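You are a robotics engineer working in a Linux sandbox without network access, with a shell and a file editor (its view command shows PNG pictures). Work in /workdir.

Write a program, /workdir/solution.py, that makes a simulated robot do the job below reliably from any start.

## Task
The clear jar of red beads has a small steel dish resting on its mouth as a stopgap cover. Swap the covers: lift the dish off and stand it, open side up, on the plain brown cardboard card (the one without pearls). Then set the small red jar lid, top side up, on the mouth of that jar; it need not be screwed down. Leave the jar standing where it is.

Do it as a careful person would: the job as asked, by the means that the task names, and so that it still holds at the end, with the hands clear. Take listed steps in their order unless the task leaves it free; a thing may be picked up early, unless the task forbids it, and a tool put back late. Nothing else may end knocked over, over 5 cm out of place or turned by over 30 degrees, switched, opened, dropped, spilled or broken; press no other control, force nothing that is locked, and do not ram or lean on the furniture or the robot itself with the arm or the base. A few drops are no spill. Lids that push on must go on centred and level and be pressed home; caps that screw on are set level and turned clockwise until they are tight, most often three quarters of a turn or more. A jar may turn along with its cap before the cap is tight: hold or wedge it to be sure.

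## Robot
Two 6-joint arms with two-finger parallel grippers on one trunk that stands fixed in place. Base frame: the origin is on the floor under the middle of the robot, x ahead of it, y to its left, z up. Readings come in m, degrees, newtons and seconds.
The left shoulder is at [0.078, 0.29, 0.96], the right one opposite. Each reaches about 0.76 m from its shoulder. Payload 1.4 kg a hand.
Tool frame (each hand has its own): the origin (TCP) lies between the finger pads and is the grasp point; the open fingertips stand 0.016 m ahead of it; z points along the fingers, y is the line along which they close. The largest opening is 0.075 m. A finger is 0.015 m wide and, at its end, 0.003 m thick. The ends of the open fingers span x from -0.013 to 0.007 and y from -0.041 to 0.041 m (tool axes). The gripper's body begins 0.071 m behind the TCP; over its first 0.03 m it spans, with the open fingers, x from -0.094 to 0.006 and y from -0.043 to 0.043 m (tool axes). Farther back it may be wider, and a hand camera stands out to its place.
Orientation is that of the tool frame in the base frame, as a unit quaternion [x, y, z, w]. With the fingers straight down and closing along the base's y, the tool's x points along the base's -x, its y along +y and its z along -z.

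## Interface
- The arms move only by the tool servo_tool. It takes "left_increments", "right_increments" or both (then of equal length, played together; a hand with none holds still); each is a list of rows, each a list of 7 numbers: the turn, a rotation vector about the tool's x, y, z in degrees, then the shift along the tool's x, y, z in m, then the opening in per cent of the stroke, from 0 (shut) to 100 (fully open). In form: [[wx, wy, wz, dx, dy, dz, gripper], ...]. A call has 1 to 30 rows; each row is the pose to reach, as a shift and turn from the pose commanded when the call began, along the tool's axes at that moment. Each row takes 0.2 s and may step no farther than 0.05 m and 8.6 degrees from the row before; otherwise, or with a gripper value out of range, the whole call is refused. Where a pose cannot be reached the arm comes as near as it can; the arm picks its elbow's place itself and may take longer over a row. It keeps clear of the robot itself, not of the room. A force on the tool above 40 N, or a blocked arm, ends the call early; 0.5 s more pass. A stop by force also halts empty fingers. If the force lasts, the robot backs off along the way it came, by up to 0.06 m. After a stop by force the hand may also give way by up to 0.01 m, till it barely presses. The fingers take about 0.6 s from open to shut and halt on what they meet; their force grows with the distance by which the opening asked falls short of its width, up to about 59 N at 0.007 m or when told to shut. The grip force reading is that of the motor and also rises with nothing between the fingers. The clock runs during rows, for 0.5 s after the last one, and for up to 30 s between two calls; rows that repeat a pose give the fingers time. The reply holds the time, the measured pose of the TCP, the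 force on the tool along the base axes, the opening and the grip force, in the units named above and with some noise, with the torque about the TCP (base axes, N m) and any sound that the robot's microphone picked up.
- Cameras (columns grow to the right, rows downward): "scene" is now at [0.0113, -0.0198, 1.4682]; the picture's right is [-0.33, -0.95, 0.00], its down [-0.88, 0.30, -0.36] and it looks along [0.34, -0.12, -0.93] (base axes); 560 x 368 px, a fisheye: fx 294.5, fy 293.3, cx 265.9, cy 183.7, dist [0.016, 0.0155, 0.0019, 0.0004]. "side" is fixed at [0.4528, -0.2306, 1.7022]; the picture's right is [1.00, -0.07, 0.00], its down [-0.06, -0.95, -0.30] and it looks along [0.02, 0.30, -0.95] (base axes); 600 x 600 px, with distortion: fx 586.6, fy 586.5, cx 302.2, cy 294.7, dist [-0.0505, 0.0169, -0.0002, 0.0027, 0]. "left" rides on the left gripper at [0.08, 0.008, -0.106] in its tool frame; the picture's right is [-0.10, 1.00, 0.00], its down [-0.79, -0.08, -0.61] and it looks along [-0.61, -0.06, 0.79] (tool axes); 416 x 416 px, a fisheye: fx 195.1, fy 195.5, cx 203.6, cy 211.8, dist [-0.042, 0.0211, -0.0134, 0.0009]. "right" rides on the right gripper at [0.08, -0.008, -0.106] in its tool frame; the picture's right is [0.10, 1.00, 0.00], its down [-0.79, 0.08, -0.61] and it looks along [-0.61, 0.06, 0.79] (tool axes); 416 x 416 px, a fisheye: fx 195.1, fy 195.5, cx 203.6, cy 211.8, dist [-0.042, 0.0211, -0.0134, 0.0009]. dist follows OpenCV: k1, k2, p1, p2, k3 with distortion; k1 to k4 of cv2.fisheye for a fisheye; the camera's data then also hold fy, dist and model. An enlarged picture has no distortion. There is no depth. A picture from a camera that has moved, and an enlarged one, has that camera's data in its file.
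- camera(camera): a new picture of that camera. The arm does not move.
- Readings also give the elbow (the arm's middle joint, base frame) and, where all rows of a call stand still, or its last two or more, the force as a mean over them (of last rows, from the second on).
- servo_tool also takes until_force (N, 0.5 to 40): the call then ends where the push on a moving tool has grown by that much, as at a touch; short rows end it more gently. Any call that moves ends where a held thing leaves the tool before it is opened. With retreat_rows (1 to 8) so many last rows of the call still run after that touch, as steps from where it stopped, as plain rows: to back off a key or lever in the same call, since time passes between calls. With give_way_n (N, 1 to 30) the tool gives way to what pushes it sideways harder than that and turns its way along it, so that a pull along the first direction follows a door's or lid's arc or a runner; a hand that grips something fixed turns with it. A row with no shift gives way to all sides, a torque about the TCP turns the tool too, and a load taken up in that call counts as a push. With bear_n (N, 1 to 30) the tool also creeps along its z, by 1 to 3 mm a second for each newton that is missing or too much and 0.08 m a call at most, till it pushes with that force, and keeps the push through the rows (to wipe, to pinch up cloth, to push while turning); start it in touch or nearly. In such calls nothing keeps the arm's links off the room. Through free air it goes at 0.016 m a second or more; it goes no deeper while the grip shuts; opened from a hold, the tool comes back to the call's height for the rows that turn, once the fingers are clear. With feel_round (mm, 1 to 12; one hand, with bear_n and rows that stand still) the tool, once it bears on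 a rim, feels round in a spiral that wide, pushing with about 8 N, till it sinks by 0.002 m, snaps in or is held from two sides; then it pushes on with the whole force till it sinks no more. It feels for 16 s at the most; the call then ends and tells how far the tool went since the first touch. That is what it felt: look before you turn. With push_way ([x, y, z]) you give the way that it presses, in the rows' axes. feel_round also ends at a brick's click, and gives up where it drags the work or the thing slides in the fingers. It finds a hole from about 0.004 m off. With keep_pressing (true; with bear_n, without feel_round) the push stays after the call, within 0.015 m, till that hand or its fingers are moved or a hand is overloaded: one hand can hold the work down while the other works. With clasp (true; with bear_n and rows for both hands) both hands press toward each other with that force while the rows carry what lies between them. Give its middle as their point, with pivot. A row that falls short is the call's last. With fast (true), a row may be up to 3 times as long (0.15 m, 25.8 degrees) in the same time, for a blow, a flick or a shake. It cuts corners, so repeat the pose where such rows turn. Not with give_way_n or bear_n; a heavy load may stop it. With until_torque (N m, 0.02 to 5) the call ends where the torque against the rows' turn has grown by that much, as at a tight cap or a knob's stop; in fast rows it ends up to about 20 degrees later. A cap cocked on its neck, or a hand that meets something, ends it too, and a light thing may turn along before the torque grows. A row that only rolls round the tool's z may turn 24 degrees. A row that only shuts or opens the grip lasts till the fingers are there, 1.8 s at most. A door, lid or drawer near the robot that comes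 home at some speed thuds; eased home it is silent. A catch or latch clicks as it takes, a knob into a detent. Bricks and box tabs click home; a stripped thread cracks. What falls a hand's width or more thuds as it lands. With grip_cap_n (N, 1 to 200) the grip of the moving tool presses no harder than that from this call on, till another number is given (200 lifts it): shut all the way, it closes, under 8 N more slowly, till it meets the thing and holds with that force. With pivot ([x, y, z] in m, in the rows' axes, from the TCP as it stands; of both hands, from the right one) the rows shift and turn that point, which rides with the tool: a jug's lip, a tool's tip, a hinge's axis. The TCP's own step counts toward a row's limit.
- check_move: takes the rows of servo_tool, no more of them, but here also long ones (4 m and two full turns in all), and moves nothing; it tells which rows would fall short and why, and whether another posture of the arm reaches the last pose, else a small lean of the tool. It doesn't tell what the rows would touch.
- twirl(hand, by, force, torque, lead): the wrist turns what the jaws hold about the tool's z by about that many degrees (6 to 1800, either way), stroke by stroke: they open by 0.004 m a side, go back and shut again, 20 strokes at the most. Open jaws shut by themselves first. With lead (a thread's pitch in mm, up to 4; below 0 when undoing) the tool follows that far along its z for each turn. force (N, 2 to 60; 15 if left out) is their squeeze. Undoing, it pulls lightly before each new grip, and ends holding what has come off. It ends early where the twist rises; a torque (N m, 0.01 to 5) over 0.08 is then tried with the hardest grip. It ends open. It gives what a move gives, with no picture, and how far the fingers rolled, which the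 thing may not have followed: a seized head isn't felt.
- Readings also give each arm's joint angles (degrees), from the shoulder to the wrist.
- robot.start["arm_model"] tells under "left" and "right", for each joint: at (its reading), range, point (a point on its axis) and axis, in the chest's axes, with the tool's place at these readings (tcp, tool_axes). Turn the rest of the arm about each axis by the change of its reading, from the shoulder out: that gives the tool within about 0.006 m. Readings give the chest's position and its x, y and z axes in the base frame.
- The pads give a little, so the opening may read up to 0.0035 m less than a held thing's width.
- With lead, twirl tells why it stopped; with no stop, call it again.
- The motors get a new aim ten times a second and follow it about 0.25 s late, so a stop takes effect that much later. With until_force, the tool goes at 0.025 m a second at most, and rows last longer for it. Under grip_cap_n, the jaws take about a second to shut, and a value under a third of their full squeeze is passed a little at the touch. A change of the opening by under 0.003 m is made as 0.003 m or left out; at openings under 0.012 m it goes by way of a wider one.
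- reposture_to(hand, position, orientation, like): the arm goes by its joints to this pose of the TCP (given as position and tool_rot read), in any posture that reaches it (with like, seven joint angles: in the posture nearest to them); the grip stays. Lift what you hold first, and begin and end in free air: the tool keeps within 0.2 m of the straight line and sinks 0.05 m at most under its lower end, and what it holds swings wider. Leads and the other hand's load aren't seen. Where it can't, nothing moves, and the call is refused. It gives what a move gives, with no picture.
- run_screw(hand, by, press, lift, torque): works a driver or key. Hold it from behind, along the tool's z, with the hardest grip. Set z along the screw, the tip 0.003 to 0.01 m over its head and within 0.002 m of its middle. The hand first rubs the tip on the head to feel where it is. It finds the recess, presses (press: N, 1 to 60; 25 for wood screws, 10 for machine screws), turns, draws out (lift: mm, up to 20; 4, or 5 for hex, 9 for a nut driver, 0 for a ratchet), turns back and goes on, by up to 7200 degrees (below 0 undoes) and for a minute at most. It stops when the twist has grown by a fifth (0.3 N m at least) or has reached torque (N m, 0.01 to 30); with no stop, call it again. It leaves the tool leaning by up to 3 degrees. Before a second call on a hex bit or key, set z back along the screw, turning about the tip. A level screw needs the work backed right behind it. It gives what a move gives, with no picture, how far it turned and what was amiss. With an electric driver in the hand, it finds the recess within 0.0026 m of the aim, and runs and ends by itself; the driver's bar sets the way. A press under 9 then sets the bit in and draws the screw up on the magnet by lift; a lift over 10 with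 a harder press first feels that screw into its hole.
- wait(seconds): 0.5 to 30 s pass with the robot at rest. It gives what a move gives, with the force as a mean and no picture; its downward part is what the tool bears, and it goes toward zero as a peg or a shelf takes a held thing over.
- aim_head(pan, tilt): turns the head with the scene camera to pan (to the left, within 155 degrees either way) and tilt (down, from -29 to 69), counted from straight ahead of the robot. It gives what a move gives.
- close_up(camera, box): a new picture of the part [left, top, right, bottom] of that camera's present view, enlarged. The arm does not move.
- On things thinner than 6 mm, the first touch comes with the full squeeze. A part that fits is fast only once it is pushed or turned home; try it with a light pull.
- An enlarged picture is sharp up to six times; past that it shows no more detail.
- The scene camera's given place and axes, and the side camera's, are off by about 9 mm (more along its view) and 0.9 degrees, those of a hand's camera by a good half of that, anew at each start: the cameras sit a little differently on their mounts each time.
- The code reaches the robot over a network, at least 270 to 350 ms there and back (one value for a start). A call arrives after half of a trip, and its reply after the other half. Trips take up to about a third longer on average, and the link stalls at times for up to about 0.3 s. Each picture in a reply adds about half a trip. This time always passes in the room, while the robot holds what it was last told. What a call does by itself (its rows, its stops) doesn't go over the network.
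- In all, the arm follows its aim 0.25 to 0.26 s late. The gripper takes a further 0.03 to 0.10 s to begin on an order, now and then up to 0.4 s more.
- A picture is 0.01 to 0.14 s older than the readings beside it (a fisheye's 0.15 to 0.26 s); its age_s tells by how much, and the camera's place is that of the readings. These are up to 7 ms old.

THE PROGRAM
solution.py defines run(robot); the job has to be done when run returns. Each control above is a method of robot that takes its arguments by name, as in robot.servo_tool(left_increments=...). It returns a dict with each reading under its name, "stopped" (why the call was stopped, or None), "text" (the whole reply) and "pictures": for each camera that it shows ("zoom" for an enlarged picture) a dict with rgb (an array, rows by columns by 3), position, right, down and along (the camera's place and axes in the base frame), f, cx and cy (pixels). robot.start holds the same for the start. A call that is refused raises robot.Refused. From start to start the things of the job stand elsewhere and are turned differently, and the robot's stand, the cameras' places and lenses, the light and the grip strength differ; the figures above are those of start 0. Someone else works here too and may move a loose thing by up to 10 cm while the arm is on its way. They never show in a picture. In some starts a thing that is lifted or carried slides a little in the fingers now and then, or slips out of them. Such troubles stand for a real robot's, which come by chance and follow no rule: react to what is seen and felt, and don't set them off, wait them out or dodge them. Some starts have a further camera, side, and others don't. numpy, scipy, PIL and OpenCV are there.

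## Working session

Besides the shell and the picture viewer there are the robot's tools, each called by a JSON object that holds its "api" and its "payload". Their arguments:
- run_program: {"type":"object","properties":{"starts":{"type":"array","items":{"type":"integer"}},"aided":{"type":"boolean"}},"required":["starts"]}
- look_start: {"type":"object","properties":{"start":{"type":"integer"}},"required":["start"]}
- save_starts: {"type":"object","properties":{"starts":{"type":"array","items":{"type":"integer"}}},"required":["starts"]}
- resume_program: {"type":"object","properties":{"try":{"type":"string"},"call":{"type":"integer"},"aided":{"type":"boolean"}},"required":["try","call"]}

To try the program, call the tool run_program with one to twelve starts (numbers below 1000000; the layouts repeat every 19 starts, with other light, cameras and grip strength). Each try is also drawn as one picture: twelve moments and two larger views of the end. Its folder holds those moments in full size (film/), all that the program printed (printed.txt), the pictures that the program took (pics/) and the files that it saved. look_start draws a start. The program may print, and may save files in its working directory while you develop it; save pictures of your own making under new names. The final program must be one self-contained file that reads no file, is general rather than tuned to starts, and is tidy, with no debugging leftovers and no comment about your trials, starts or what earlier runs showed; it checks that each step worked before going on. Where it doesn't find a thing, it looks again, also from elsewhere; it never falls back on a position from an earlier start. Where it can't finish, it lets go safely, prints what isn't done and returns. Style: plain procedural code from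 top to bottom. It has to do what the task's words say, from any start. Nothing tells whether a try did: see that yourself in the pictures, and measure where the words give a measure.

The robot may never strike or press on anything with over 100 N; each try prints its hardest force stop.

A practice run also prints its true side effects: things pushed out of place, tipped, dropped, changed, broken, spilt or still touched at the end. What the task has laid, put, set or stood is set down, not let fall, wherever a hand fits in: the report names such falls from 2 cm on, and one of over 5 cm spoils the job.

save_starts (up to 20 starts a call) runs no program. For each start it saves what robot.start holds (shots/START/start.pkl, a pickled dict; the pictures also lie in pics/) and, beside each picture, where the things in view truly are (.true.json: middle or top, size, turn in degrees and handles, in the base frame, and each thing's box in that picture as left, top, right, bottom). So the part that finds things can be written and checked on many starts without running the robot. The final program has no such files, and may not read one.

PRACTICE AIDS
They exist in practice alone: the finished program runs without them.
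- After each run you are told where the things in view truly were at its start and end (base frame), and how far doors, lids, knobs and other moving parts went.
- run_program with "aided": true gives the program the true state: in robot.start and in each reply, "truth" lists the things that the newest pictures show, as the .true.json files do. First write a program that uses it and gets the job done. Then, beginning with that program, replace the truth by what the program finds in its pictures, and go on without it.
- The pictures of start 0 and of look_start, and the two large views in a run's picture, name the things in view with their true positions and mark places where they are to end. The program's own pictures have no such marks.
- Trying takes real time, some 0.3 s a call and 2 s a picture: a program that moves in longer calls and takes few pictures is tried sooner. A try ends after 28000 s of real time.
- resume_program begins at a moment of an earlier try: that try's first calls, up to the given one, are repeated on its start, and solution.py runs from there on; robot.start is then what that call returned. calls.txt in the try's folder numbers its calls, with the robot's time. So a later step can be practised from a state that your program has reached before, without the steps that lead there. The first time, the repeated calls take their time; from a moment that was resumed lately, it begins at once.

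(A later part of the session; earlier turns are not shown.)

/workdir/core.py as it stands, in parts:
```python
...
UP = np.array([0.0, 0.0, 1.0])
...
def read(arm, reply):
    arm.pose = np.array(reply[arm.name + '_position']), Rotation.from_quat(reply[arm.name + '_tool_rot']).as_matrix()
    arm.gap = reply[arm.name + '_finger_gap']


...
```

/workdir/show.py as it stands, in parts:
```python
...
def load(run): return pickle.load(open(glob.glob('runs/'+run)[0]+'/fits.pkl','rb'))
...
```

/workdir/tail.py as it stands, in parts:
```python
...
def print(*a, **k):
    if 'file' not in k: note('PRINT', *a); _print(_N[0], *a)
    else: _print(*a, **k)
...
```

{"api": "run_program", "payload": {"starts": [0,10,13,6,1,3], "aided": true}}

```text
start 0: the program ran to its end; ended at 155 s after 118 calls; force stops 0; side effects: none; picture: runs/012_start0/film.png
truly, at the start (base frame, m): steel dish middle [0.576, 0.026, 0.865], turned -131.0 degrees; plain winding card middle [0.428, 0.139, 0.761], turned -42.0 degrees; jar lid middle [0.706, -0.157, 0.766], turned -45.0 degrees; red bead jar middle [0.576, 0.026, 0.804], turned -131.0 degrees; teal floss reel middle [0.413, 0.421, 0.786], turned -45.0 degrees; teal floss middle [0.488, 0.376, 0.761]; winder spindle middle [0.396, 0.523, 0.784], turned to 0.0 degrees (shut 0.0, open 360.0)
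truly, at the end (base frame, m): steel dish middle [0.429, 0.139, 0.779], turned -141.0 degrees; plain winding card middle [0.428, 0.139, 0.761], turned -42.0 degrees; jar lid middle [0.574, 0.025, 0.848], turned -26.0 degrees; red bead jar middle [0.574, 0.025, 0.804], turned -131.0 degrees; teal floss reel middle [0.413, 0.421, 0.786], turned -45.0 degrees; winder crank middle [0.337, 0.582, 0.781], turned to 0.0 degrees (shut 0.0, open 360.0); winder spindle middle [0.396, 0.523, 0.784], turned to 0.0 degrees (shut 0.0, open 360.0); teal floss middle [0.488, 0.376, 0.761]; thimble middle [0.449, 0.647, 0.771], turned -45.0 degrees
truly, parts that move: winder spindle turns from 0 (shut) to 360 (open) degrees: 0 at the start, 0 to 0 on the way, 0 at the end; winder crank turns from 0 (shut) to 360 (open) degrees: 0 at the start, 0 to 0 on the way, 0 at the end; upper front lock turns from 0 (shut) to 80 (open) degrees: -0 at the start, -0 to -0 on the way, -0 at the end; lower front lock turns from 0 (shut) to 80 (open) degrees: -0 at the start, -0 to -0 on the way, -0 at the end; front leg section slides from 0 (shut) to 150 (open) mm: -0 at the start, -0 to -0 on the way, -0 at the end; front leg foot section slides from 0 (shut) to 150 (open) mm: -0 at the start, -0 to -0 on the way, -0 at the end; front tripod leg turns from -1 (shut) to 16 (open) degrees: -0 at the start, -0 to -0 on the way, -0 at the end; front leg brace turns from -2 (shut) to 60 (open) degrees: 0 at the start, 0 to 0 on the way, 0 at the end
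118 Done: the dish stands on the card and the lid sits on the jar.

start 10: the program ran to its end; ended at 136 s after 109 calls; force stops 0; side effects: none; picture: runs/012_start10/film.png
truly, at the start (base frame, m): steel dish middle [0.568, 0.119, 0.865], turned -90.0 degrees; plain winding card middle [0.298, 0.321, 0.761], turned -178.0 degrees; jar lid middle [0.646, -0.009, 0.766], turned -45.0 degrees; red bead jar middle [0.568, 0.119, 0.804], turned -90.0 degrees; teal floss middle [0.346, 0.517, 0.761]; teal floss reel middle [0.272, 0.562, 0.786], turned -45.0 degrees; upper front lock middle [0.608, 0.441, 0.831], turned to -0.0 degrees (shut 0.0, open 80.0); lower front lock middle [0.602, 0.435, 0.805], turned to -0.0 degrees (shut 0.0, open 80.0); front leg section middle [0.623, 0.458, 0.867], slid to -0.0 (shut 0.0, open 0.15); front leg foot section middle [0.618, 0.452, 0.846], slid to -0.0 (shut 0.0, open 0.15); front tripod leg middle [0.635, 0.471, 0.919], turned to -0.0 degrees (shut -1.0, open 16.0); front leg brace middle [0.644, 0.48, 0.846], turned to 0.0 degrees (shut -2.0, open 60.0); winder spindle middle [0.254, 0.665, 0.784], turned to 0.0 degrees (shut 0.0, open 360.0); gold thread reel middle [0.503, 0.608, 0.786], turned -45.0 degrees
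truly, at the end (base frame, m): steel dish middle [0.302, 0.32, 0.779], turned -37.0 degrees; plain winding card middle [0.298, 0.321, 0.761], turned -178.0 degrees; jar lid middle [0.567, 0.119, 0.848], turned -31.0 degrees; red bead jar middle [0.567, 0.119, 0.804], turned -90.0 degrees; teal floss reel middle [0.272, 0.562, 0.786], turned -45.0 degrees; teal floss middle [0.346, 0.517, 0.761]; winder spindle middle [0.254, 0.665, 0.784], turned to 0.0 degrees (shut 0.0, open 360.0); winder crank middle [0.195, 0.724, 0.781], turned to 0.0 degrees (shut 0.0, open 360.0); gold thread reel middle [0.503, 0.608, 0.786], turned -45.0 degrees; front tripod leg middle [0.635, 0.471, 0.919], turned to -0.0 degrees (shut -1.0, open 16.0); front leg section middle [0.623, 0.458, 0.867], slid to -0.0 (shut 0.0, open 0.15); upper front lock middle [0.608, 0.441, 0.831], turned to -0.0 degrees (shut 0.0, open 80.0); gold thread middle [0.514, 0.605, 0.76]
truly, parts that move: upper front lock turns from 0 (shut) to 80 (open) degrees: -0 at the start, -0 to -0 on the way, -0 at the end; lower front lock turns from 0 (shut) to 80 (open) degrees: -0 at the start, -0 to -0 on the way, -0 at the end; front leg section slides from 0 (shut) to 150 (open) mm: -0 at the start, -0 to -0 on the way, -0 at the end; front leg foot section slides from 0 (shut) to 150 (open) mm: -0 at the start, -0 to -0 on the way, -0 at the end; front tripod leg turns from -1 (shut) to 16 (open) degrees: -0 at the start, -0 to -0 on the way, -0 at the end; front leg brace turns from -2 (shut) to 60 (open) degrees: 0 at the start, 0 to 0 on the way, 0 at the end; winder spindle turns from 0 (shut) to 360 (open) degrees: 0 at the start, 0 to 0 on the way, 0 at the end; winder crank turns from 0 (shut) to 360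 (open) degrees: 0 at the start, 0 to 0 on the way, 0 at the end
109 Done: the dish stands on the card and the lid sits on the jar.

start 13: the program ran to its end; ended at 149 s after 120 calls; force stops 0; side effects: none; picture: runs/012_start13/film.png
truly, at the start (base frame, m): steel dish middle [0.654, 0.031, 0.865], turned -100.0 degrees; plain winding card middle [0.52, 0.148, 0.761], turned 132.0 degrees; jar lid middle [0.6, -0.149, 0.766], turned -90.0 degrees; red bead jar middle [0.654, 0.031, 0.804], turned -100.0 degrees
truly, at the end (base frame, m): steel dish middle [0.52, 0.146, 0.779], turned -65.0 degrees; plain winding card middle [0.52, 0.148, 0.761], turned 132.0 degrees; jar lid middle [0.654, 0.031, 0.848], turned -78.0 degrees; red bead jar middle [0.654, 0.031, 0.804], turned -99.0 degrees
120 Done: the dish stands on the card and the lid sits on the jar.

start 6: the program ran to its end; ended at 131 s after 103 calls; force stops 0; side effects: none; picture: runs/012_start6/film.png
truly, at the start (base frame, m): steel dish middle [0.419, 0.065, 0.865], turned 128.0 degrees; plain winding card middle [0.25, 0.274, 0.761], turned 37.0 degrees; jar lid middle [0.566, -0.013, 0.766], turned -45.0 degrees; red bead jar middle [0.419, 0.065, 0.804], turned 128.0 degrees; teal floss middle [0.276, 0.447, 0.761]; upper front lock middle [0.537, 0.371, 0.831], turned to -0.0 degrees (shut 0.0, open 80.0); front tripod leg middle [0.564, 0.4, 0.919], turned to -0.0 degrees (shut -1.0, open 16.0); front leg foot section middle [0.547, 0.381, 0.846], slid to -0.0 (shut 0.0, open 0.15); lower front lock middle [0.532, 0.365, 0.805], turned to -0.0 degrees (shut 0.0, open 80.0); teal floss reel middle [0.201, 0.492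, 0.786], turned -45.0 degrees; tripod middle [0.601, 0.439, 0.951], turned -45.0 degrees; tilt lock knob middle [0.581, 0.442, 1.096], turned to 0.0 degrees (shut 0.0, open 120.0); gold thread reel middle [0.432, 0.537, 0.786], turned -45.0 degrees; pan head middle [0.603, 0.441, 1.083], turned to -0.0 degrees (shut 0.0, open 90.0); left tripod leg middle [0.586, 0.494, 0.919], turned to -0.0 degrees (shut -1.0, open 16.0); gold thread middle [0.443, 0.534, 0.76]
truly, at the end (base frame, m): steel dish middle [0.25, 0.277, 0.779], turned 124.0 degrees; plain winding card middle [0.25, 0.274, 0.761], turned 37.0 degrees; jar lid middle [0.419, 0.066, 0.848], turned -28.0 degrees; red bead jar middle [0.419, 0.066, 0.804], turned 128.0 degrees; teal floss reel middle [0.201, 0.492, 0.786], turned -45.0 degrees; teal floss middle [0.276, 0.447, 0.761]; winder spindle middle [0.184, 0.594, 0.784], turned to 0.0 degrees (shut 0.0, open 360.0); gold thread reel middle [0.432, 0.537, 0.786], turned -45.0 degrees; front tripod leg middle [0.564, 0.4, 0.919], turned to -0.0 degrees (shut -1.0, open 16.0); winder crank middle [0.125, 0.653, 0.781], turned to 0.0 degrees (shut 0.0, open 360.0); gold thread middle [0.443, 0.534, 0.76]; tilt lock knob middle [0.581, 0.442, 1.096], turned to 0.0 degrees (shut 0.0, open 120.0); upper front lock middle [0.537, 0.371, 0.831], turned to -0.0 degrees (shut 0.0, open 80.0); front leg foot section middle [0.547, 0.381, 0.846], slid to -0.0 (shut 0.0, open 0.15); tripod middle [0.601, 0.439, 0.951], turned -45.0 degrees; lower front lock middle [0.532, 0.365, 0.805], turned to -0.0 degrees (shut 0.0, open 80.0)
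truly, parts that move: upper front lock turns from 0 (shut) to 80 (open) degrees: -0 at the start, -0 to -0 on the way, -0 at the end; front tripod leg turns from -1 (shut) to 16 (open) degrees: -0 at the start, -0 to -0 on the way, -0 at the end; front leg foot section slides from 0 (shut) to 150 (open) mm: -0 at the start, -0 to -0 on the way, -0 at the end; lower front lock turns from 0 (shut) to 80 (open) degrees: -0 at the start, -0 to -0 on the way, -0 at the end; tilt lock knob turns from 0 (shut) to 120 (open) degrees: 0 at the start, 0 to 0 on the way, 0 at the end; pan head turns from 0 (shut) to 90 (open) degrees: -0 at the start, -0 to -0 on the way, -0 at the end; left tripod leg turns from -1 (shut) to 16 (open) degrees: -0 at the start, -0 to -0 on the way, -0 at the end; front leg section slides from 0 (shut) to 150 (open) mm: -0 at the start, -0 to -0 on the way, -0 at the end
103 Done: the dish stands on the card and the lid sits on the jar.

start 1: the program ran to its end; ended at 138 s after 107 calls; force stops 0; side effects: none; picture: runs/012_start1/film.png
truly, at the start (base frame, m): steel dish middle [0.501, -0.037, 0.865], turned 1.0 degrees; plain winding card middle [0.463, 0.166, 0.761], turned -117.0 degrees; jar lid middle [0.612, -0.179, 0.766], turned -45.0 degrees; red bead jar middle [0.501, -0.037, 0.804], turned 1.0 degrees; teal floss middle [0.382, 0.34, 0.761]; teal floss reel middle [0.307, 0.385, 0.786], turned -45.0 degrees
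truly, at the end (base frame, m): steel dish middle [0.465, 0.166, 0.779], turned 14.0 degrees; plain winding card middle [0.463, 0.166, 0.761], turned -117.0 degrees; jar lid middle [0.501, -0.036, 0.848], turned -25.0 degrees; red bead jar middle [0.501, -0.036, 0.804], turned 2.0 degrees; teal floss reel middle [0.307, 0.385, 0.786], turned -45.0 degrees; winder spindle middle [0.29, 0.488, 0.784], turned to 0.0 degrees (shut 0.0, open 360.0); winder crank middle [0.231, 0.547, 0.781], turned to 0.0 degrees (shut 0.0, open 360.0); teal floss middle [0.382, 0.34, 0.761]; thimble middle [0.343, 0.612, 0.771], turned -45.0 degrees; gold thread reel middle [0.538, 0.431, 0.786], turned -45.0 degrees; teaspoon middle [0.378, 0.675, 0.767], turned -33.0 degrees; gold thread middle [0.549, 0.428, 0.76]
truly, parts that move: winder spindle turns from 0 (shut) to 360 (open) degrees: 0 at the start, 0 to 0 on the way, 0 at the end; winder crank turns from 0 (shut) to 360 (open) degrees: 0 at the start, 0 to 0 on the way, 0 at the end; upper front lock turns from 0 (shut) to 80 (open) degrees: -0 at the start, -0 to -0 on the way, -0 at the end; lower front lock turns from 0 (shut) to 80 (open) degrees: -0 at the start, -0 to -0 on the way, -0 at the end; front leg section slides from 0 (shut) to 150 (open) mm: -0 at the start, -0 to -0 on the way, -0 at the end; front leg foot section slides from 0 (shut) to 150 (open) mm: -0 at the start, -0 to -0 on the way, -0 at the end; front tripod leg turns from -1 (shut) to 16 (open) degrees: -0 at the start, -0 to -0 on the way, -0 at the end; front leg brace turns from -2 (shut) to 60 (open) degrees: 0 at the start, 0 to 0 on the way, 0 at the end
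107 Done: the dish stands on the card and the lid sits on the jar.

start 3: the program ran to its end; ended at 285 s after 253 calls; force stops 0; side effects: none; picture: runs/012_start3/film.png
truly, at the start (base frame, m): steel dish middle [0.481, 0.058, 0.865], turned 177.0 degrees; plain winding card middle [0.26, 0.068, 0.761], turned 126.0 degrees; jar lid middle [0.544, -0.119, 0.766], turned -45.0 degrees; red bead jar middle [0.481, 0.058, 0.804], turned 177.0 degrees; teal floss middle [0.311, 0.34, 0.761]; teal floss reel middle [0.237, 0.385, 0.786], turned -45.0 degrees; upper front lock middle [0.573, 0.265, 0.831], turned to -0.0 degrees (shut 0.0, open 80.0); front leg section middle [0.587, 0.281, 0.867], slid to -0.0 (shut 0.0, open 0.15); lower front lock middle [0.567, 0.259, 0.805], turned to -0.0 degrees (shut 0.0, open 80.0); front leg foot section middle [0.583, 0.275, 0.846], slid to -0.0 (shut 0.0, open 0.15); front tripod leg middle [0.6, 0.294, 0.919], turned to -0.0 degrees (shut -1.0, open 16.0); front leg brace middle [0.609, 0.303, 0.846], turned to 0.0 degrees (shut -2.0, open 60.0); gold thread reel middle [0.468, 0.431, 0.786], turned -45.0 degrees; tripod middle [0.636, 0.333, 0.951], turned -45.0 degrees; tilt lock knob middle [0.616, 0.336, 1.096], turned to 0.0 degrees (shut 0.0, open 120.0); gold thread middle [0.479, 0.428, 0.76]
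truly, at the end (base frame, m): steel dish middle [0.26, 0.071, 0.779], turned 160.0 degrees; plain winding card middle [0.26, 0.068, 0.761], turned 126.0 degrees; jar lid middle [0.479, 0.058, 0.848], turned -26.0 degrees; red bead jar middle [0.479, 0.058, 0.804], turned 175.0 degrees; teal floss reel middle [0.237, 0.385, 0.786], turned -45.0 degrees; winder spindle middle [0.219, 0.488, 0.784], turned to 0.0 degrees (shut 0.0, open 360.0); winder crank middle [0.16, 0.547, 0.781], turned to 0.0 degrees (shut 0.0, open 360.0); teal floss middle [0.311, 0.34, 0.761]; thimble middle [0.272, 0.612, 0.771], turned -45.0 degrees; gold thread reel middle [0.468, 0.431, 0.786], turned -45.0 degrees; gold thread middle [0.479, 0.428, 0.76]; teaspoon middle [0.307, 0.675, 0.767], turned -33.0 degrees; tilt lock knob middle [0.616, 0.336, 1.096], turned to 0.0 degrees (shut 0.0, open 120.0); front tripod leg middle [0.6, 0.294, 0.919], turned to -0.0 degrees (shut -1.0, open 16.0); left tripod leg middle [0.621, 0.388, 0.919], turned to -0.0 degrees (shut -1.0, open 16.0); tripod middle [0.636, 0.333, 0.951], turned -45.0 degrees
truly, parts that move: upper front lock turns from 0 (shut) to 80 (open) degrees: -0 at the start, -0 to -0 on the way, -0 at the end; front leg section slides from 0 (shut) to 150 (open) mm: -0 at the start, -0 to -0 on the way, -0 at the end; lower front lock turns from 0 (shut) to 80 (open) degrees: -0 at the start, -0 to -0 on the way, -0 at the end; front leg foot section slides from 0 (shut) to 150 (open) mm: -0 at the start, -0 to -0 on the way, -0 at the end; front tripod leg turns from -1 (shut) to 16 (open) degrees: -0 at the start, -0 to -0 on the way, -0 at the end; front leg brace turns from -2 (shut) to 60 (open) degrees: 0 at the start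, 0 to 0 on the way, 0 at the end; tilt lock knob turns from 0 (shut) to 120 (open) degrees: 0 at the start, 0 to 0 on the way, 0 at the end; winder spindle turns from 0 (shut) to 360 (open) degrees: 0 at the start, 0 to 0 on the way, 0 at the end
114 the lid does not sit level on the jar
154 the fingers missed the lid
187 the lid is not to be seen
219 the lid is not to be seen
251 the lid is not to be seen
253 Not done: the dish is on the card, but the lid is not on the jar.
```

```bash
cd /workdir && grep -nE "^(9[0-9]|1[0-5][0-9]) " runs/012_start3/notes.txt | cut -c1-230 | head -90
```

```text
98:90 fit 43 check_load<lid_and_jar lid share 0.85 at [477.1  72.  864.6] moved [ 0. -0.  0.] tilt [-9.1 -6.5] err [-1.9 15.  17.1] 6
99:90 fit 44 lid_and_jar<lid_and_jar jar share 0.94 at [479.4  74.  864.7] moved [-0.1 -0.5  0.4] tilt [-4.  -2.3] err [-1.6 16.  16.7] 0
100:90 OFFSET [-3.   0.   0.1] lid tilt [-6.6  0.2] jar [-4.  -2.3] grip [ 5.2 -0.  16.7]
101:91   move steer r at [471.8  67.4 879.6] by [ 0.9  0.6 -0.5] lead [2.8 2.9 1.7] gap 44.5
102:92 fit 45 check_load<lid_and_jar lid share 0.84 at [477.4  72.3 864.4] moved [ 0.  0. -0.] tilt [-9.1 -6.6] err [-1.6 15.3 15.9] 6
103:92 fit 46 lid_and_jar<lid_and_jar jar share 0.99 at [479.5  73.9 864.2] moved [ 0.1 -0.1 -0.6] tilt [-4.  -2.3] err [-1.5 15.9 16.2] 0
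104:92 OFFSET [-2.6  0.1  0.4] lid tilt [-6.7  0.2] jar [-4.  -2.3] grip [ 5.2 -0.  16.7]
105:93   move steer r at [474.5  68.9 881.1] by [3.3 1.8 1.1] lead [ 2.   2.8 -2.6] gap 44.5
106:94 fit 47 check_load<lid_and_jar lid share 0.85 at [480.1  74.1 866.2] moved [-0.1 -0.1  0. ] tilt [-9.4 -6.7] err [-1.9 15.1 16.7] 7
107:94 fit 48 lid_and_jar<lid_and_jar jar share 0.95 at [480.3  74.6 864.2] moved [0.8 0.6 0. ] tilt [-3.6 -1.5] err [-0.7 15.6 16.2] 1
108:94 OFFSET [-0.3 -0.2  2. ] lid tilt [-7.9 -0. ] jar [-3.6 -1.5] grip [ 5.3 -0.1 16.6]
109:95   move steer r at [475.3  70.4 880.9] by [ 1.4  1.4 -0.7] lead [ 0.3  0.5 -5.5] gap 44.5
110:96 fit 49 check_load<lid_and_jar lid share 0.84 at [481.2  75.2 865.5] moved [0.  0.1 0. ] tilt [-9.8 -7. ] err [-1.8 15.2 17. ] 7
111:96 fit 50 lid_and_jar<lid_and_jar jar share 0.87 at [481.2  75.6 864.6] moved [0.9 1.  0.4] tilt [-3. -1.] err [-0.8 16.6 15.6] 2
112:96 OFFSET [-0.2 -0.3  0.9] lid tilt [-9.1  0. ] jar [-3. -1.] grip [ 5.2 -0.  16.6]
113:97   move steer r at [476.   70.6 879.5] by [ 1.1  0.7 -1.3] lead [-0.2  0.6 -7.1] gap 44.5
114:98 fit 51 check_load<lid_and_jar lid share 0.83 at [481.7  76.1 864.3] moved [-0. -0.  0.] tilt [-9.9 -7.1] err [-2.3 15.1 16.8] 7
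115:98 fit 52 lid_and_jar<lid_and_jar jar share 0.93 at [481.7  76.5 864.7] moved [0.4 0.9 0.1] tilt [-2.4 -0.4] err [-0.3 16.5 15.7] 2
116:98 OFFSET [-0.2 -0.3 -0.4] lid tilt [-10.2   0. ] jar [-2.4 -0.4] grip [ 5.2 -0.  16.6]
117:99   move steer r at [476.6  70.7 878.1] by [ 1.2 -0.1 -1.5] lead [-0.8  0.9 -8.7] gap 44.5
118:100 fit 53 check_load<lid_and_jar lid share 0.84 at [482.2  75.9 862.9] moved [ 0.1  0.  -0.1] tilt [-10.   -7.1] err [-1.8 14.9 16.4] 7
119:100 fit 54 lid_and_jar<lid_and_jar jar share 0.96 at [482.1  76.2 864.8] moved [ 0.5 -0.3  0.2] tilt [-2.3 -0.1] err [ 0.1 16.2 15.8] 3
120:100 OFFSET [-0.2 -0.3 -1.9] lid tilt [-10.4   0.1] jar [-2.3 -0.1] grip [ 5.2 -0.1 16.7]
121:101   move steer r at [477.6  72.4 877.4] by [ 1.8  1.8 -0.9] lead [ -1.5  -0.7 -11. ] gap 44.5
122:102 fit 55 check_load<lid_and_jar lid share 0.79 at [483.4  77.9 862.5] moved [ 0.1  0.1 -0. ] tilt [-10.5  -7.5] err [-2.6 14.9 16. ] 8
123:102 fit 56 lid_and_jar<lid_and_jar jar share 0.94 at [483.4  78.4 865.4] moved [1.3 2.1 0.6] tilt [-1.2  0.5] err [ 0.4 17.4 16.4] 4
124:102 OFFSET [-0.3 -0.3 -2.9] lid tilt [-12.3   0.3] jar [-1.2  0.5] grip [ 5.1 -0.  16.9]
125:103   move steer r at [479.9  73.7 878.2] by [3.2 1.4 0.4] lead [ -3.8  -1.7 -14.8] gap 44.5
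126:104 fit 57 check_load<lid_and_jar lid share 0.88 at [486.1  79.2 863.3] moved [-0.2 -0.1  0. ] tilt [-10.6  -7.7] err [-1.9 15.2 16.8] 8
127:104 fit 58 lid_and_jar<lid_and_jar jar share 0.76 at [486.9  80.3 865.5] moved [3.5 2.  0.1] tilt [0.5 1.6] err [ 1.9 18.3 15.5] 6
128:104 OFFSET [-1.3 -0.2 -2.2] lid tilt [-14.4   0.6] jar [0.5 1.6] grip [ 5.3 -0.  16.7]
129:105   move steer r at [482.4  74.2 878.3] by [ 3.   0.6 -0.2] lead [ -5.4  -1.7 -17.9] gap 44.5
130:106 fit 59 check_load<lid_and_jar lid share 0.83 at [488.4  79.9 863.6] moved [-0.   0.1  0. ] tilt [-10.5  -7. ] err [-2.6 14.9 16.1] 8
131:106 fit 60 lid_and_jar<lid_and_jar jar share 0.79 at [489.2  80.7 865.8] moved [2.3 0.3 0.4] tilt [2.5 1.7] err [ 3.2 18.7 15.8] 8
132:106 OFFSET [-1.  -0.1 -2.3] lid tilt [-15.4   2.3] jar [2.5 1.7] grip [ 5.2  0.1 16.7]
133:107   move steer r at [485.2  76.2 878.3] by [ 3.6  2.  -0.3] lead [ -7.3  -3.7 -20.9] gap 44.5
134:108 fit 61 check_load<lid_and_jar lid share 0.88 at [491.5  81.5 863.8] moved [-0.3 -0.5  0. ] tilt [-9.4 -5.4] err [-2.5 14.5 16.3] 6
135:108 fit 62 lid_and_jar<lid_and_jar jar share 0.79 at [490.5  80.1 867.4] moved [ 1.3 -0.6  1.5] tilt [4.  2.2] err [ 2.5 17.1 16.4] 11
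136:108 OFFSET [ 2.   0.4 -3.4] lid tilt [-14.9   3.3] jar [4.  2.2] grip [ 5.6 -0.  16.3]
137:109   move steer r at [487.6  77.2 878.5] by [ 2.8  1.  -0.2] lead [ -9.4  -5.4 -24.1] gap 44.5
138:110 fit 63 check_load<lid_and_jar lid share 0.83 at [493.5  82.2 864.1] moved [-0.4 -0.3  0.1] tilt [-8.7 -4.5] err [-3.5 14.2 16.6] 5
139:110 fit 64 lid_and_jar<lid_and_jar jar share 0.72 at [493.2  81.3 867.4] moved [2.7 1.3 0. ] tilt [5.5 3. ] err [ 4.2 17.3 16.4] 12
140:110 OFFSET [ 1.1  0.4 -3.2] lid tilt [-15.4   4.1] jar [5.5 3. ] grip [ 5.8 -0.  15.8]
141:111   move release r at [481.5  73.2 870.7] by [-5.5 -3.9 -8.1] lead [ -3.3  -1.4 -10.3] gap 67.7
142:112   move rise r at [480.4  70.8 917.7] by [-1.1 -2.4 47. ] lead [ 1.1  2.4 13. ] gap 67.7
143:113   move release r at [480.3  71.2 919. ] by [-0.1  0.4  1.3] lead [ 1.2  2.  11.7] gap 74.5
144:114 fit 65 sight<release lid share 0.97 at [480.9  72.1 858.6] moved [-12.5 -10.1  -5.6] tilt [-3.9 -2.4] err [ 2.9 14.1 17.1] 0
145:114 PRINT the lid does not sit level on the jar
146:115   move travel l at [ 221.6  417.3 1030.4] by [0.9 1.  1.4] lead [-1.6  2.7 -0.4] gap 75.1
147:116   move rise r at [477.4  68.2 949.2] by [-2.2 -2.7 29.6] lead [ 2.2  2.7 10.8] gap 74.5
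148:117   move travel r at [ 219.2 -418.4 1029.7] by [-258.2 -486.6   80.5] lead [ 0.8 -1.6  0.3] gap 74.5
149:120 hunt 66 jar [array([496.,  72., 848.]), array([628., 260., 848.]), array([444.,  64., 848.]), array([848., 376., 848.]), array([ 788., -152.,  848.])]
150:121 fit 67 hunt<survey jar share 0.72 at [487.2  68.8 861.7] moved [-8.8 -3.2 13.7] tilt [ 2.1 -0.5] err [ 9.2 10.8 13.7] 0
151:122 fit 68 hunt<survey jar share 0.40 at [629.6 255.7 845.6] moved [ 1.6 -4.3 -2.4] tilt [ 0.6 -0.7] err [151.6 197.7  -2.4] 0
152:123 fit 69 hunt<survey jar share 0.50 at [439.5  62.8 847.4] moved [-4.5 -1.2 -0.6] tilt [ 0.1 -0.2] err [-38.5   4.8  -0.6] 0
153:124 fit 70 hunt<survey jar share 0.38 at [854.2 364.9 855.3] moved [  6.2 -11.1   7.3] tilt [0.  0.2] err [376.2 306.9   7.3] 0
154:125 fit 71 hunt<survey jar share 0.34 at [ 787.6 -147.2  849.1] moved [-0.4  4.8  1.1] tilt [-0.9  0.8] err [ 309.6 -205.2    1.1] 0
155:128 hunt 72 lid [array([540.,  76., 760.]), array([688., 284., 760.]), array([728., 268., 760.]), array([492.,  64., 760.])]
156:129 fit 73 hunt<survey lid share 0.47 at [540.5  79.7 762.5] moved [0.5 3.7 2.5] tilt [-1.1  0.5] err [ 62.5  21.7 -79. ] 0
157:130 fit 74 hunt<survey lid share 0.34 at [689.  282.1 763.1] moved [ 1.  -1.9  3.1] tilt [ 0.2 -1.1] err [211.  224.1 -78.4] 0
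158:131 fit 75 hunt<survey lid share 0.36 at [710.7 280.5 748.7] moved [-17.3  12.5 -11.3] tilt [ 0.8 -2. ] err [232.7 222.5 -92.8] 0
159:132 fit 76 hunt<survey lid share 0.44 at [495.5  69.1 756.2] moved [ 3.5  5.1 -3.8] tilt [ 0.2 -0.2] err [ 17.5  11.1 -85.3] 0
160:135 hunt 77 lid [array([544.,  88., 760.]), array([ 432., -300.,  760.]), array([ 460., -332.,  760.]), array([500.,  76., 760.])]
161:136 fit 78 hunt<survey lid share 0.56 at [539.3  87.4 765.4] moved [-4.7 -0.6  5.4] tilt [1.  2.4] err [ 61.3  29.4 -76.1] 0
162:137 fit 79 hunt<survey lid share 0.41 at [ 437.9 -318.4  769.3] moved [  5.9 -18.4   9.3] tilt [-0.3 -0.5] err [ -40.1 -376.4  -72.2] 0
163:138 fit 80 hunt<survey lid share 0.43 at [ 468.1 -349.3  772.5] moved [  8.1 -17.3  12.5] tilt [-0.1  0.3] err [  -9.9 -407.3  -69. ] 0
164:139 fit 81 hunt<survey lid share 0.62 at [516.4  81.1 779.6] moved [16.4  5.1 19.6] tilt [-0.2  0.6] err [ 38.4  23.1 -61.9] 0
165:139 PICK lid left [529.8  84.3 760. ] yaw -105 tilt 47 grip [ 8.   0.  16.5] ease 22
166:140   move travel l at [508.7 110.1 962.6] by [ 287.1 -307.2  -67.8] lead [0. 0. 0.] gap 75.1
167:141   move travel l at [517.   93.7 835.8] by [   8.3  -16.4 -126.8] lead [14.5 -3.   1.3] gap 75.1
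168:142 fit 82 sight<pick lid share 0.71 at [483.3  59.  765.7] moved [-46.6 -25.3   5.7] tilt [-3.8 -1. ] err [  5.3   1.  -75.8] 0
169:143   move steer l at [480.   60.  821.8] by [-36.4 -34.5 -13.7] lead [15.4 -0.4  7.7] gap 75.1
170:144 fit 83 sight<pick lid share 0.61 at [486.   61.2 770.5] moved [2.7 2.2 4.8] tilt [-5.7  2.2] err [  8.    3.2 -71. ] 0
171:145   move steer l at [481.5  65.7 813. ] by [ 2.1  4.6 -8.5] lead [16.6 -0.3  7.4] gap 75.1
172:146 fit 84 sight<pick lid share 0.60 at [487.   63.5 769.7] moved [ 1.   2.3 -0.8] tilt [-5.7  2.1] err [  9.    5.5 -71.8] 0
173:147   move steer l at [486.6  65.1 810.8] by [ 5.8 -1.5 -1.9] lead [15.   2.  -4.4] gap 75.1
174:148 fit 85 sight<pick lid share 0.55 at [487.   64.4 769.1] moved [ 0.   0.9 -0.6] tilt [-5.4  2.5] err [  9.    6.4 -72.4] 0
175:149   move steer l at [484.4  68.8 790.3] by [ -1.6   2.7 -20.2] lead [16.4  0.9 -4.4] gap 75.1
176:150 fit 86 sight<pick lid share 0.60 at [485.1  63.7 766.6] moved [-1.9 -0.8 -2.5] tilt [-4.2  2.9] err [  7.1   5.7 -74.9] 0
177:151   move steer l at [485.5  68.1 784.3] by [ 1.5 -1.9 -5.5] lead [15.3 -0.2 -4.7] gap 75.1
178:152 fit 87 sight<pick lid share 0.65 at [484.6  63.7 766. ] moved [-0.5  0.1 -0.6] tilt [-4.3  1.8] err [  6.6   5.7 -75.5] 0
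179:153   move pick l at [484.4  67.8 782.3] by [-0.3 -1.2 -1.5] lead [16.4  0.1 -2.7] gap 52.0
180:154   move pick l at [484.5  67.9 782.3] by [0.1 0.1 0. ] lead [16.3  0.  -2.7] gap 75.1
181:154 PRINT the fingers missed the lid
182:155   move rise l at [477.1  67.4 950.8] by [ -7.4  -0.5 168.5] lead [7.4 0.5 9.2] gap 75.1
183:156   move travel l at [ 216.3  418.1 1042.1] by [-260.8  350.7   91.3] lead [  3.7   1.9 -12.1] gap 75.1
184:157   move travel r at [ 220.  -419.3 1031.1] by [ 0.8 -0.9  1.4] lead [ 0.  -0.7 -1.1] gap 74.5
```

```bash
cd /workdir && cat > hk.py <<'E'
import sys,re,glob
for d in sorted(sum([glob.glob('runs/'+a) for a in sys.argv[1:]],[])):
    print(d)
    L=open(d+'/notes.txt').read().split('\n')
    mv=''
    for i,l in enumerate(L):
        if 'move' in l.split()[1:2]: mv=l
        if 'OFFSET' in l:
            j=L[i-1]
            h=float(re.findall(r'-?\d+\.?\d*',l.split('OFFSET')[1])[2])
            if h<9:
                f=lambda s:re.sub(r'\s+',' ',s)
                print('  ',l.split()[0],'off',f(l.split('OFFSET')[1].split('jar')[0]),'| jar',f(j.split(' at ')[1].split('moved')[0]),j.split('share')[1].split()[0],'T',j.split()[-1] if 'err' in j else '','| by',f(mv.split(' by ')[1].split('gap')[0]))
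        if ('release' in l and 'lid' in l) or 'PRINT' in l or 'STOP' in l: print('  ',l[:170])
E
python hk.py '012_*'
```

```text
runs/012_start0
   105 off  [-3.1 -0.2 4.7] lid tilt [-5.6 -0.3]  | jar [580.6 28.5 840.4]  0.83 T 0 | by [ 1.1 -0.1 -5.3] lead [-1.8 1.1 -8.1] 
   107 off  [-2.7 -0.2 2.9] lid tilt [-5.6 -0.1]  | jar [580.3 29. 840.1]  0.88 T 0 | by [ 0.5 0.8 -1.9] lead [-1.1 0.5 -9.3] 
   109 off  [-3.3 -0.2 -2.6] lid tilt [-5.3 -0.2]  | jar [581.8 29.1 840.7]  0.90 T 0 | by [ 0.8 0.2 -5.4] lead [-1.1 0.6 -6.6] 
   111 off  [-1.9 -0. -4.5] lid tilt [-6. -0.1]  | jar [581.3 28.8 840.8]  0.88 T 1 | by [ 0.8 1. -2.2] lead [ 0.3 1.2 -8.2] 
   115 fit 60 sight<release lid share 0.98 at [574.4  26.1 836. ] moved [-4.9 -1.7 -0.4] tilt [ 4.2 -0.7] err [ 0.4  1.1 -5.5] 0
   118 PRINT Done: the dish stands on the card and the lid sits on the jar.
runs/012_start1
   90 off  [-2.7 0.2 6.6] lid tilt [-5.7 -0.2]  | jar [503.1 -34. 847. ]  0.95 T 0 | by [ 1.5 0.4 -2.6] lead [-0.8 -0.5 -6.4] 
   92 off  [-1.6 0.3 4.5] lid tilt [-6. -0.3]  | jar [503.6 -34.5 846.9]  0.94 T 0 | by [ 1.5 0.5 -1.6] lead [-0.6 -1.1 -6.9] 
   94 off  [-1.9 0. 1. ] lid tilt [-5.9 -0.2]  | jar [504.1 -34.5 846.8]  0.97 T 0 | by [ 1.1 -0.6 -3.1] lead [-1.4 -0.2 -6.3] 
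   96 off  [-2.3 0. -1.4] lid tilt [-5.8 -0.2]  | jar [503.9 -34.2 846.8]  0.97 T 0 | by [ 0.3 0.2 -1.9] lead [-0.9 -0.7 -7.1] 
   98 off  [-0.3 -0.1 -1.9] lid tilt [-6.5 -0.2]  | jar [504.1 -33.6 847.1]  0.96 T 0 | by [ 2.5 1.3 -0.1] lead [-1.1 -0.7 -9.4] 
   100 off  [ 0.7 0.2 -5.3] lid tilt [-5.7 -0.3]  | jar [504.4 -33.9 847.4]  0.95 T 0 | by [ 1.2 0.1 -2.6] lead [-1.7 -0.7 -9.6] 
   104 fit 56 sight<release lid share 0.98 at [502.  -35.  842.2] moved [-2.8 -1.6  0.1] tilt [1.1 0.3] err [1.  1.  0.7] 0
   107 PRINT Done: the dish stands on the card and the lid sits on the jar.
runs/012_start10
   96 off  [-3.8 -0.9 8.6] lid tilt [-5.7 0.3]  | jar [574.3 121.5 845.7]  0.92 T 0 | by [-0.6 -0.4 -4.8] lead [ -1.8 -0. -11.3] 
   98 off  [-3.3 0.2 1.6] lid tilt [-5.5 -0.1]  | jar [574.5 121.9 846. ]  0.91 T 0 | by [-0.3 0.8 -5.8] lead [-0.4 0.4 -8.1] 
   100 off  [-2.5 0.3 -1.1] lid tilt [-5.6 -0. ]  | jar [575.2 121.6 845.6]  0.90 T 0 | by [ 1.6 0.4 -1.6] lead [-0.6 0.7 -8.6] 
   102 off  [-1.2 0.1 -4.5] lid tilt [-6.2 -0. ]  | jar [575.5 121.1 845.9]  0.90 T 1 | by [ 1.3 0.6 -2.2] lead [ 0.7 1.1 -7.9] 
   106 fit 55 sight<release lid share 0.94 at [574.4 116.  840.9] moved [-0.1 -4.1 -0.5] tilt [-1.4  3.3] err [ 7.4 -3.  -0.6] 0
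   109 PRINT Done: the dish stands on the card and the lid sits on the jar.
runs/012_start13
   91 off  [-1.6 0.4 7.6] lid tilt [-5.7 0.1]  | jar [657.7 33.4 856.8]  0.83 T 0 | by [ 2. 0.6 -4.9] lead [ 2. -0. 7.3] 
   93 off  [-1.7 0.3 5.9] lid tilt [-5.7 -0. ]  | jar [657.9 33.3 856.8]  0.85 T 0 | by [ 0.3 -0.3 -1.6] lead [1.7 0. 6.9] 
   95 off  [-2.1 0.2 3.2] lid tilt [-5.6 0.2]  | jar [657.8 33.1 856.7]  0.86 T 0 | by [-0.7 -0.1 -3.2] lead [ 2.2 -0. 7.2] 
   97 off  [-0.7 0.1 4.1] lid tilt [-6. 0.]  | jar [657.8 33.3 856.4]  0.85 T 0 | by [0.7 0.6 0.8] lead [ 1.2 -0. 3.1] 
   99 off  [-1.7 -0.1 -1. ] lid tilt [-6.1 0.2]  | jar [657.7 34.1 857. ]  0.85 T 0 | by [-0.6 0.6 -5. ] lead [ 0.6 -1.2 5.1] 
   101 off  [-2.3 -0.4 -2.2] lid tilt [-6.6 0.5]  | jar [657.4 33.9 856.6]  0.85 T 0 | by [-0.4 -0.5 -2. ] lead [1.8 0.7 3.9] 
   103 off  [-1.8 -0.2 -1.3] lid tilt [-6.2 0.2]  | jar [657.8 34.3 856.2]  0.85 T 0 | by [0.2 0.1 0.7] lead [2.9 1.9 0. ] 
   105 off  [ 0.2 0.1 -0.2] lid tilt [-7.6 0.2]  | jar [658.7 34.2 856.1]  0.86 T 1 | by [1.9 0.9 1. ] lead [ 2.2 1.7 -4. ] 
   107 off  [ 0.4 0.3 -2.1] lid tilt [-7.9 0.1]  | jar [658.9 34.4 856.5]  0.86 T 1 | by [-0.3 1.4 -1.2] lead [ 2.2 0.1 -5.8] 
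   109 off  [-1. -0. -2.1] lid tilt [-8.9 0.4]  | jar [660.9 35.9 856.4]  0.82 T 2 | by [ 1.1 0.4 -0. ] lead [ 0.4 0.2 -8.4] 
   111 off  [ 0.8 0.4 -3.6] lid tilt [-9.4 0.2]  | jar [659.7 35.1 856.6]  0.82 T 2 | by [ 0. 0.3 -1.2] lead [ 1.1 0.2 -10.2] 
   113 off  [ 1.3 0.5 -3.2] lid tilt [-11.3 0.1]  | jar [662.2 36.6 856.9]  0.80 T 4 | by [1.5 1.1 0.8] lead [ -0.6 -0.7 -13.8] 
   117 fit 67 sight<release lid share 0.95 at [657.3  34.7 850.4] moved [-5.6 -3.1 -3.3] tilt [-1.  -1.3] err [3.3 3.7 8.9] 0
   120 PRINT Done: the dish stands on the card and the lid sits on the jar.
runs/012_start3
   82 off  [-2. -0.3 7.7] lid tilt [-6.3 0. ]  | jar [480. 74.7 864.8]  0.97 T 0 | by [ 0.3 -0.7 -6.9] lead [-0.1 1.7 8. ] 
   84 off  [-1.2 -0.2 8.2] lid tilt [-6.6 0.1]  | jar [480.1 74.5 864.7]  0.95 T 0 | by [ 1.3 0.5 -0. ] lead [-0.2 1.6 5.7] 
   86 off  [-1.6 -0.1 5.1] lid tilt [-6.7 0. ]  | jar [479.5 74.5 864.8]  0.93 T 0 | by [-0.3 0. -3.4] lead [0.8 1.3 5.3] 
   88 off  [-0.5 0. 4.9] lid tilt [-7. 0.1]  | jar [479.5 74.5 864.4]  0.95 T 0 | by [ 1.4 1. -0.7] lead [-0. 0.5 2.6] 
   90 off  [-3. 0. 0.1] lid tilt [-6.6 0.2]  | jar [479.4 74. 864.7]  0.94 T 0 | by [-0.8 -1.5 -5. ] lead [0.8 1.5 4.3] 
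   92 off  [-2.6 0.1 0.4] lid tilt [-6.7 0.2]  | jar [479.5 73.9 864.2]  0.99 T 0 | by [ 0.9 0.6 -0.5] lead [2.8 2.9 1.7] 
   94 off  [-0.3 -0.2 2. ] lid tilt [-7.9 -0. ]  | jar [480.3 74.6 864.2]  0.95 T 1 | by [3.3 1.8 1.1] lead [ 2. 2.8 -2.6] 
   96 off  [-0.2 -0.3 0.9] lid tilt [-9.1 0. ]  | jar [481.2 75.6 864.6]  0.87 T 2 | by [ 1.4 1.4 -0.7] lead [ 0.3 0.5 -5.5] 
   98 off  [-0.2 -0.3 -0.4] lid tilt [-10.2 0. ]  | jar [481.7 76.5 864.7]  0.93 T 2 | by [ 1.1 0.7 -1.3] lead [-0.2 0.6 -7.1] 
   100 off  [-0.2 -0.3 -1.9] lid tilt [-10.4 0.1]  | jar [482.1 76.2 864.8]  0.96 T 3 | by [ 1.2 -0.1 -1.5] lead [-0.8 0.9 -8.7] 
   102 off  [-0.3 -0.3 -2.9] lid tilt [-12.3 0.3]  | jar [483.4 78.4 865.4]  0.94 T 4 | by [ 1.8 1.8 -0.9] lead [ -1.5 -0.7 -11. ] 
   104 off  [-1.3 -0.2 -2.2] lid tilt [-14.4 0.6]  | jar [486.9 80.3 865.5]  0.76 T 6 | by [3.2 1.4 0.4] lead [ -3.8 -1.7 -14.8] 
   106 off  [-1. -0.1 -2.3] lid tilt [-15.4 2.3]  | jar [489.2 80.7 865.8]  0.79 T 8 | by [ 3. 0.6 -0.2] lead [ -5.4 -1.7 -17.9] 
   108 off  [ 2. 0.4 -3.4] lid tilt [-14.9 3.3]  | jar [490.5 80.1 867.4]  0.79 T 11 | by [ 3.6 2. -0.3] lead [ -7.3 -3.7 -20.9] 
   110 off  [ 1.1 0.4 -3.2] lid tilt [-15.4 4.1]  | jar [493.2 81.3 867.4]  0.72 T 12 | by [ 2.8 1. -0.2] lead [ -9.4 -5.4 -24.1] 
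   114 fit 65 sight<release lid share 0.97 at [480.9  72.1 858.6] moved [-12.5 -10.1  -5.6] tilt [-3.9 -2.4] err [ 2.9 14.1 17.1] 0
   114 PRINT the lid does not sit level on the jar
   154 PRINT the fingers missed the lid
   187 PRINT the lid is not to be seen
   219 PRINT the lid is not to be seen
   251 PRINT the lid is not to be seen
   253 PRINT Not done: the dish is on the card, but the lid is not on the jar.
runs/012_start6
   88 off  [-1.1 -0.6 8.2] lid tilt [-6.2 0.4]  | jar [421.8 71.4 853.1]  0.93 T 0 | by [ 0.2 0.5 -3.6] lead [-1.3 -0.2 -6.4] 
   90 off  [-2.5 -0.5 4. ] lid tilt [-6. 0.5]  | jar [421.8 71.3 853.1]  0.94 T 0 | by [ 0.2 0. -4.2] lead [-1.2 0.1 -5.6] 
   92 off  [-2.4 -0.2 0.4] lid tilt [-5.7 0.6]  | jar [421.5 71.6 853.3]  0.98 T 0 | by [ 0.6 0.9 -3.5] lead [-0.6 0.3 -5.1] 
   94 off  [-1.1 -0.1 -1.8] lid tilt [-5.8 0.7]  | jar [421.2 71.5 853.6]  0.95 T 0 | by [ 1.6 1.3 -2.4] lead [-0.2 0.7 -5.8] 
   96 off  [-0.8 -0. -4.7] lid tilt [-5.8 0.8]  | jar [422.5 72. 853.6]  0.95 T 0 | by [ 2.1 1.1 -3.3] lead [-0.6 0.5 -5.9] 
   100 fit 51 sight<release lid share 0.99 at [423.1  68.7 848. ] moved [ 1.1 -2.5 -0.9] tilt [-1.5  1.3] err [4.1 2.7 6.5] 0
   103 PRINT Done: the dish stands on the card and the lid sits on the jar.
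```

```bash
cd /workdir && cat > sh.py <<'E'
import sys,glob,pickle,numpy as np,collections
from core import *
D=collections.defaultdict(list)
for d in sorted(sum([glob.glob('runs/'+a) for a in sys.argv[1:]],[])):
    for i,e in enumerate(pickle.load(open(d+'/fits.pkl','rb'))):
        if e['who']=='wide': continue
        t=e.get('truth'); good='?'
        if t:
            off={'lid':-.0065,'jar':.044,'dish':-.0175,'card':.001}[e['kind']]
            good='true' if np.linalg.norm(e['pose'][0]-t['centre']-off*UP)<.035 else 'false'
        D[e['who'],e['kind'],good].append(e['share'])
for k in sorted(D):
    v=np.sort(D[k]);print(k,len(v),'low',np.round(v[:6],2),'med %.2f'%np.median(v),'high',np.round(v[-4:],2))
E
python sh.py '012_*'
```

```text
('calibrate<run', 'fingers', '?') 12 low [0.97 0.97 0.99 0.99 0.99 1.  ] med 1.00 high [1. 1. 1. 1.]
('check_load<lid_and_jar', 'lid', 'true') 75 low [0.65 0.77 0.79 0.8  0.8  0.82] med 0.87 high [0.93 0.93 0.93 0.93]
('check_load<set_on_jar', 'lid', 'true') 6 low [0.83 0.86 0.88 0.89 0.9  0.9 ] med 0.89 high [0.88 0.89 0.9  0.9 ]
('check_load<stand_on_card', 'dish', 'true') 19 low [0.47 0.71 0.72 0.72 0.74 0.75] med 0.78 high [0.79 0.79 0.79 0.8 ]
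('hunt<survey', 'card', 'true') 6 low [1. 1. 1. 1. 1. 1.] med 1.00 high [1. 1. 1. 1.]
('hunt<survey', 'dish', 'false') 4 low [0.35 0.4  0.43 0.5 ] med 0.42 high [0.35 0.4  0.43 0.5 ]
('hunt<survey', 'dish', 'true') 6 low [0.7  0.76 0.78 0.8  0.82 0.85] med 0.79 high [0.78 0.8  0.82 0.85]
('hunt<survey', 'jar', 'false') 18 low [0.31 0.34 0.34 0.34 0.34 0.36] med 0.39 high [0.5  0.5  0.53 0.55]
('hunt<survey', 'jar', 'true') 10 low [0.69 0.7  0.72 0.73 0.84 0.85] med 0.85 high [0.87 0.89 0.94 0.97]
('hunt<survey', 'lid', 'false') 47 low [0.25 0.26 0.28 0.31 0.34 0.34] med 0.43 high [0.56 0.58 0.59 0.62]
('hunt<survey', 'lid', 'true') 6 low [0.95 0.98 0.99 0.99 0.99 1.  ] med 0.99 high [0.99 0.99 0.99 1.  ]
('lid_and_jar<lid_and_jar', 'jar', 'true') 75 low [0.72 0.76 0.79 0.79 0.8  0.8 ] med 0.91 high [0.98 0.98 0.99 1.  ]
('sight<find_target', 'card', 'true') 6 low [0.98 1.   1.   1.   1.   1.  ] med 1.00 high [1. 1. 1. 1.]
('sight<find_target', 'jar', 'true') 6 low [0.85 0.87 0.89 0.92 0.94 0.95] med 0.91 high [0.89 0.92 0.94 0.95]
('sight<pick', 'dish', 'true') 44 low [0.62 0.64 0.66 0.67 0.67 0.68] med 0.79 high [0.88 0.89 0.92 0.96]
('sight<pick', 'lid', 'false') 6 low [0.55 0.6  0.6  0.61 0.65 0.71] med 0.60 high [0.6  0.61 0.65 0.71]
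('sight<pick', 'lid', 'true') 39 low [0.81 0.82 0.84 0.85 0.86 0.87] med 0.94 high [0.99 0.99 0.99 0.99]
('sight<release', 'dish', 'true') 6 low [0.78 0.88 0.9  0.9  0.94 0.94] med 0.90 high [0.9  0.9  0.94 0.94]
('sight<release', 'lid', 'true') 6 low [0.94 0.95 0.97 0.98 0.98 0.99] med 0.97 high [0.97 0.98 0.98 0.99]
('sight<stand_on_card', 'card', 'true') 12 low [0.84 0.89 0.93 0.93 0.95 0.98] med 0.98 high [1. 1. 1. 1.]
```

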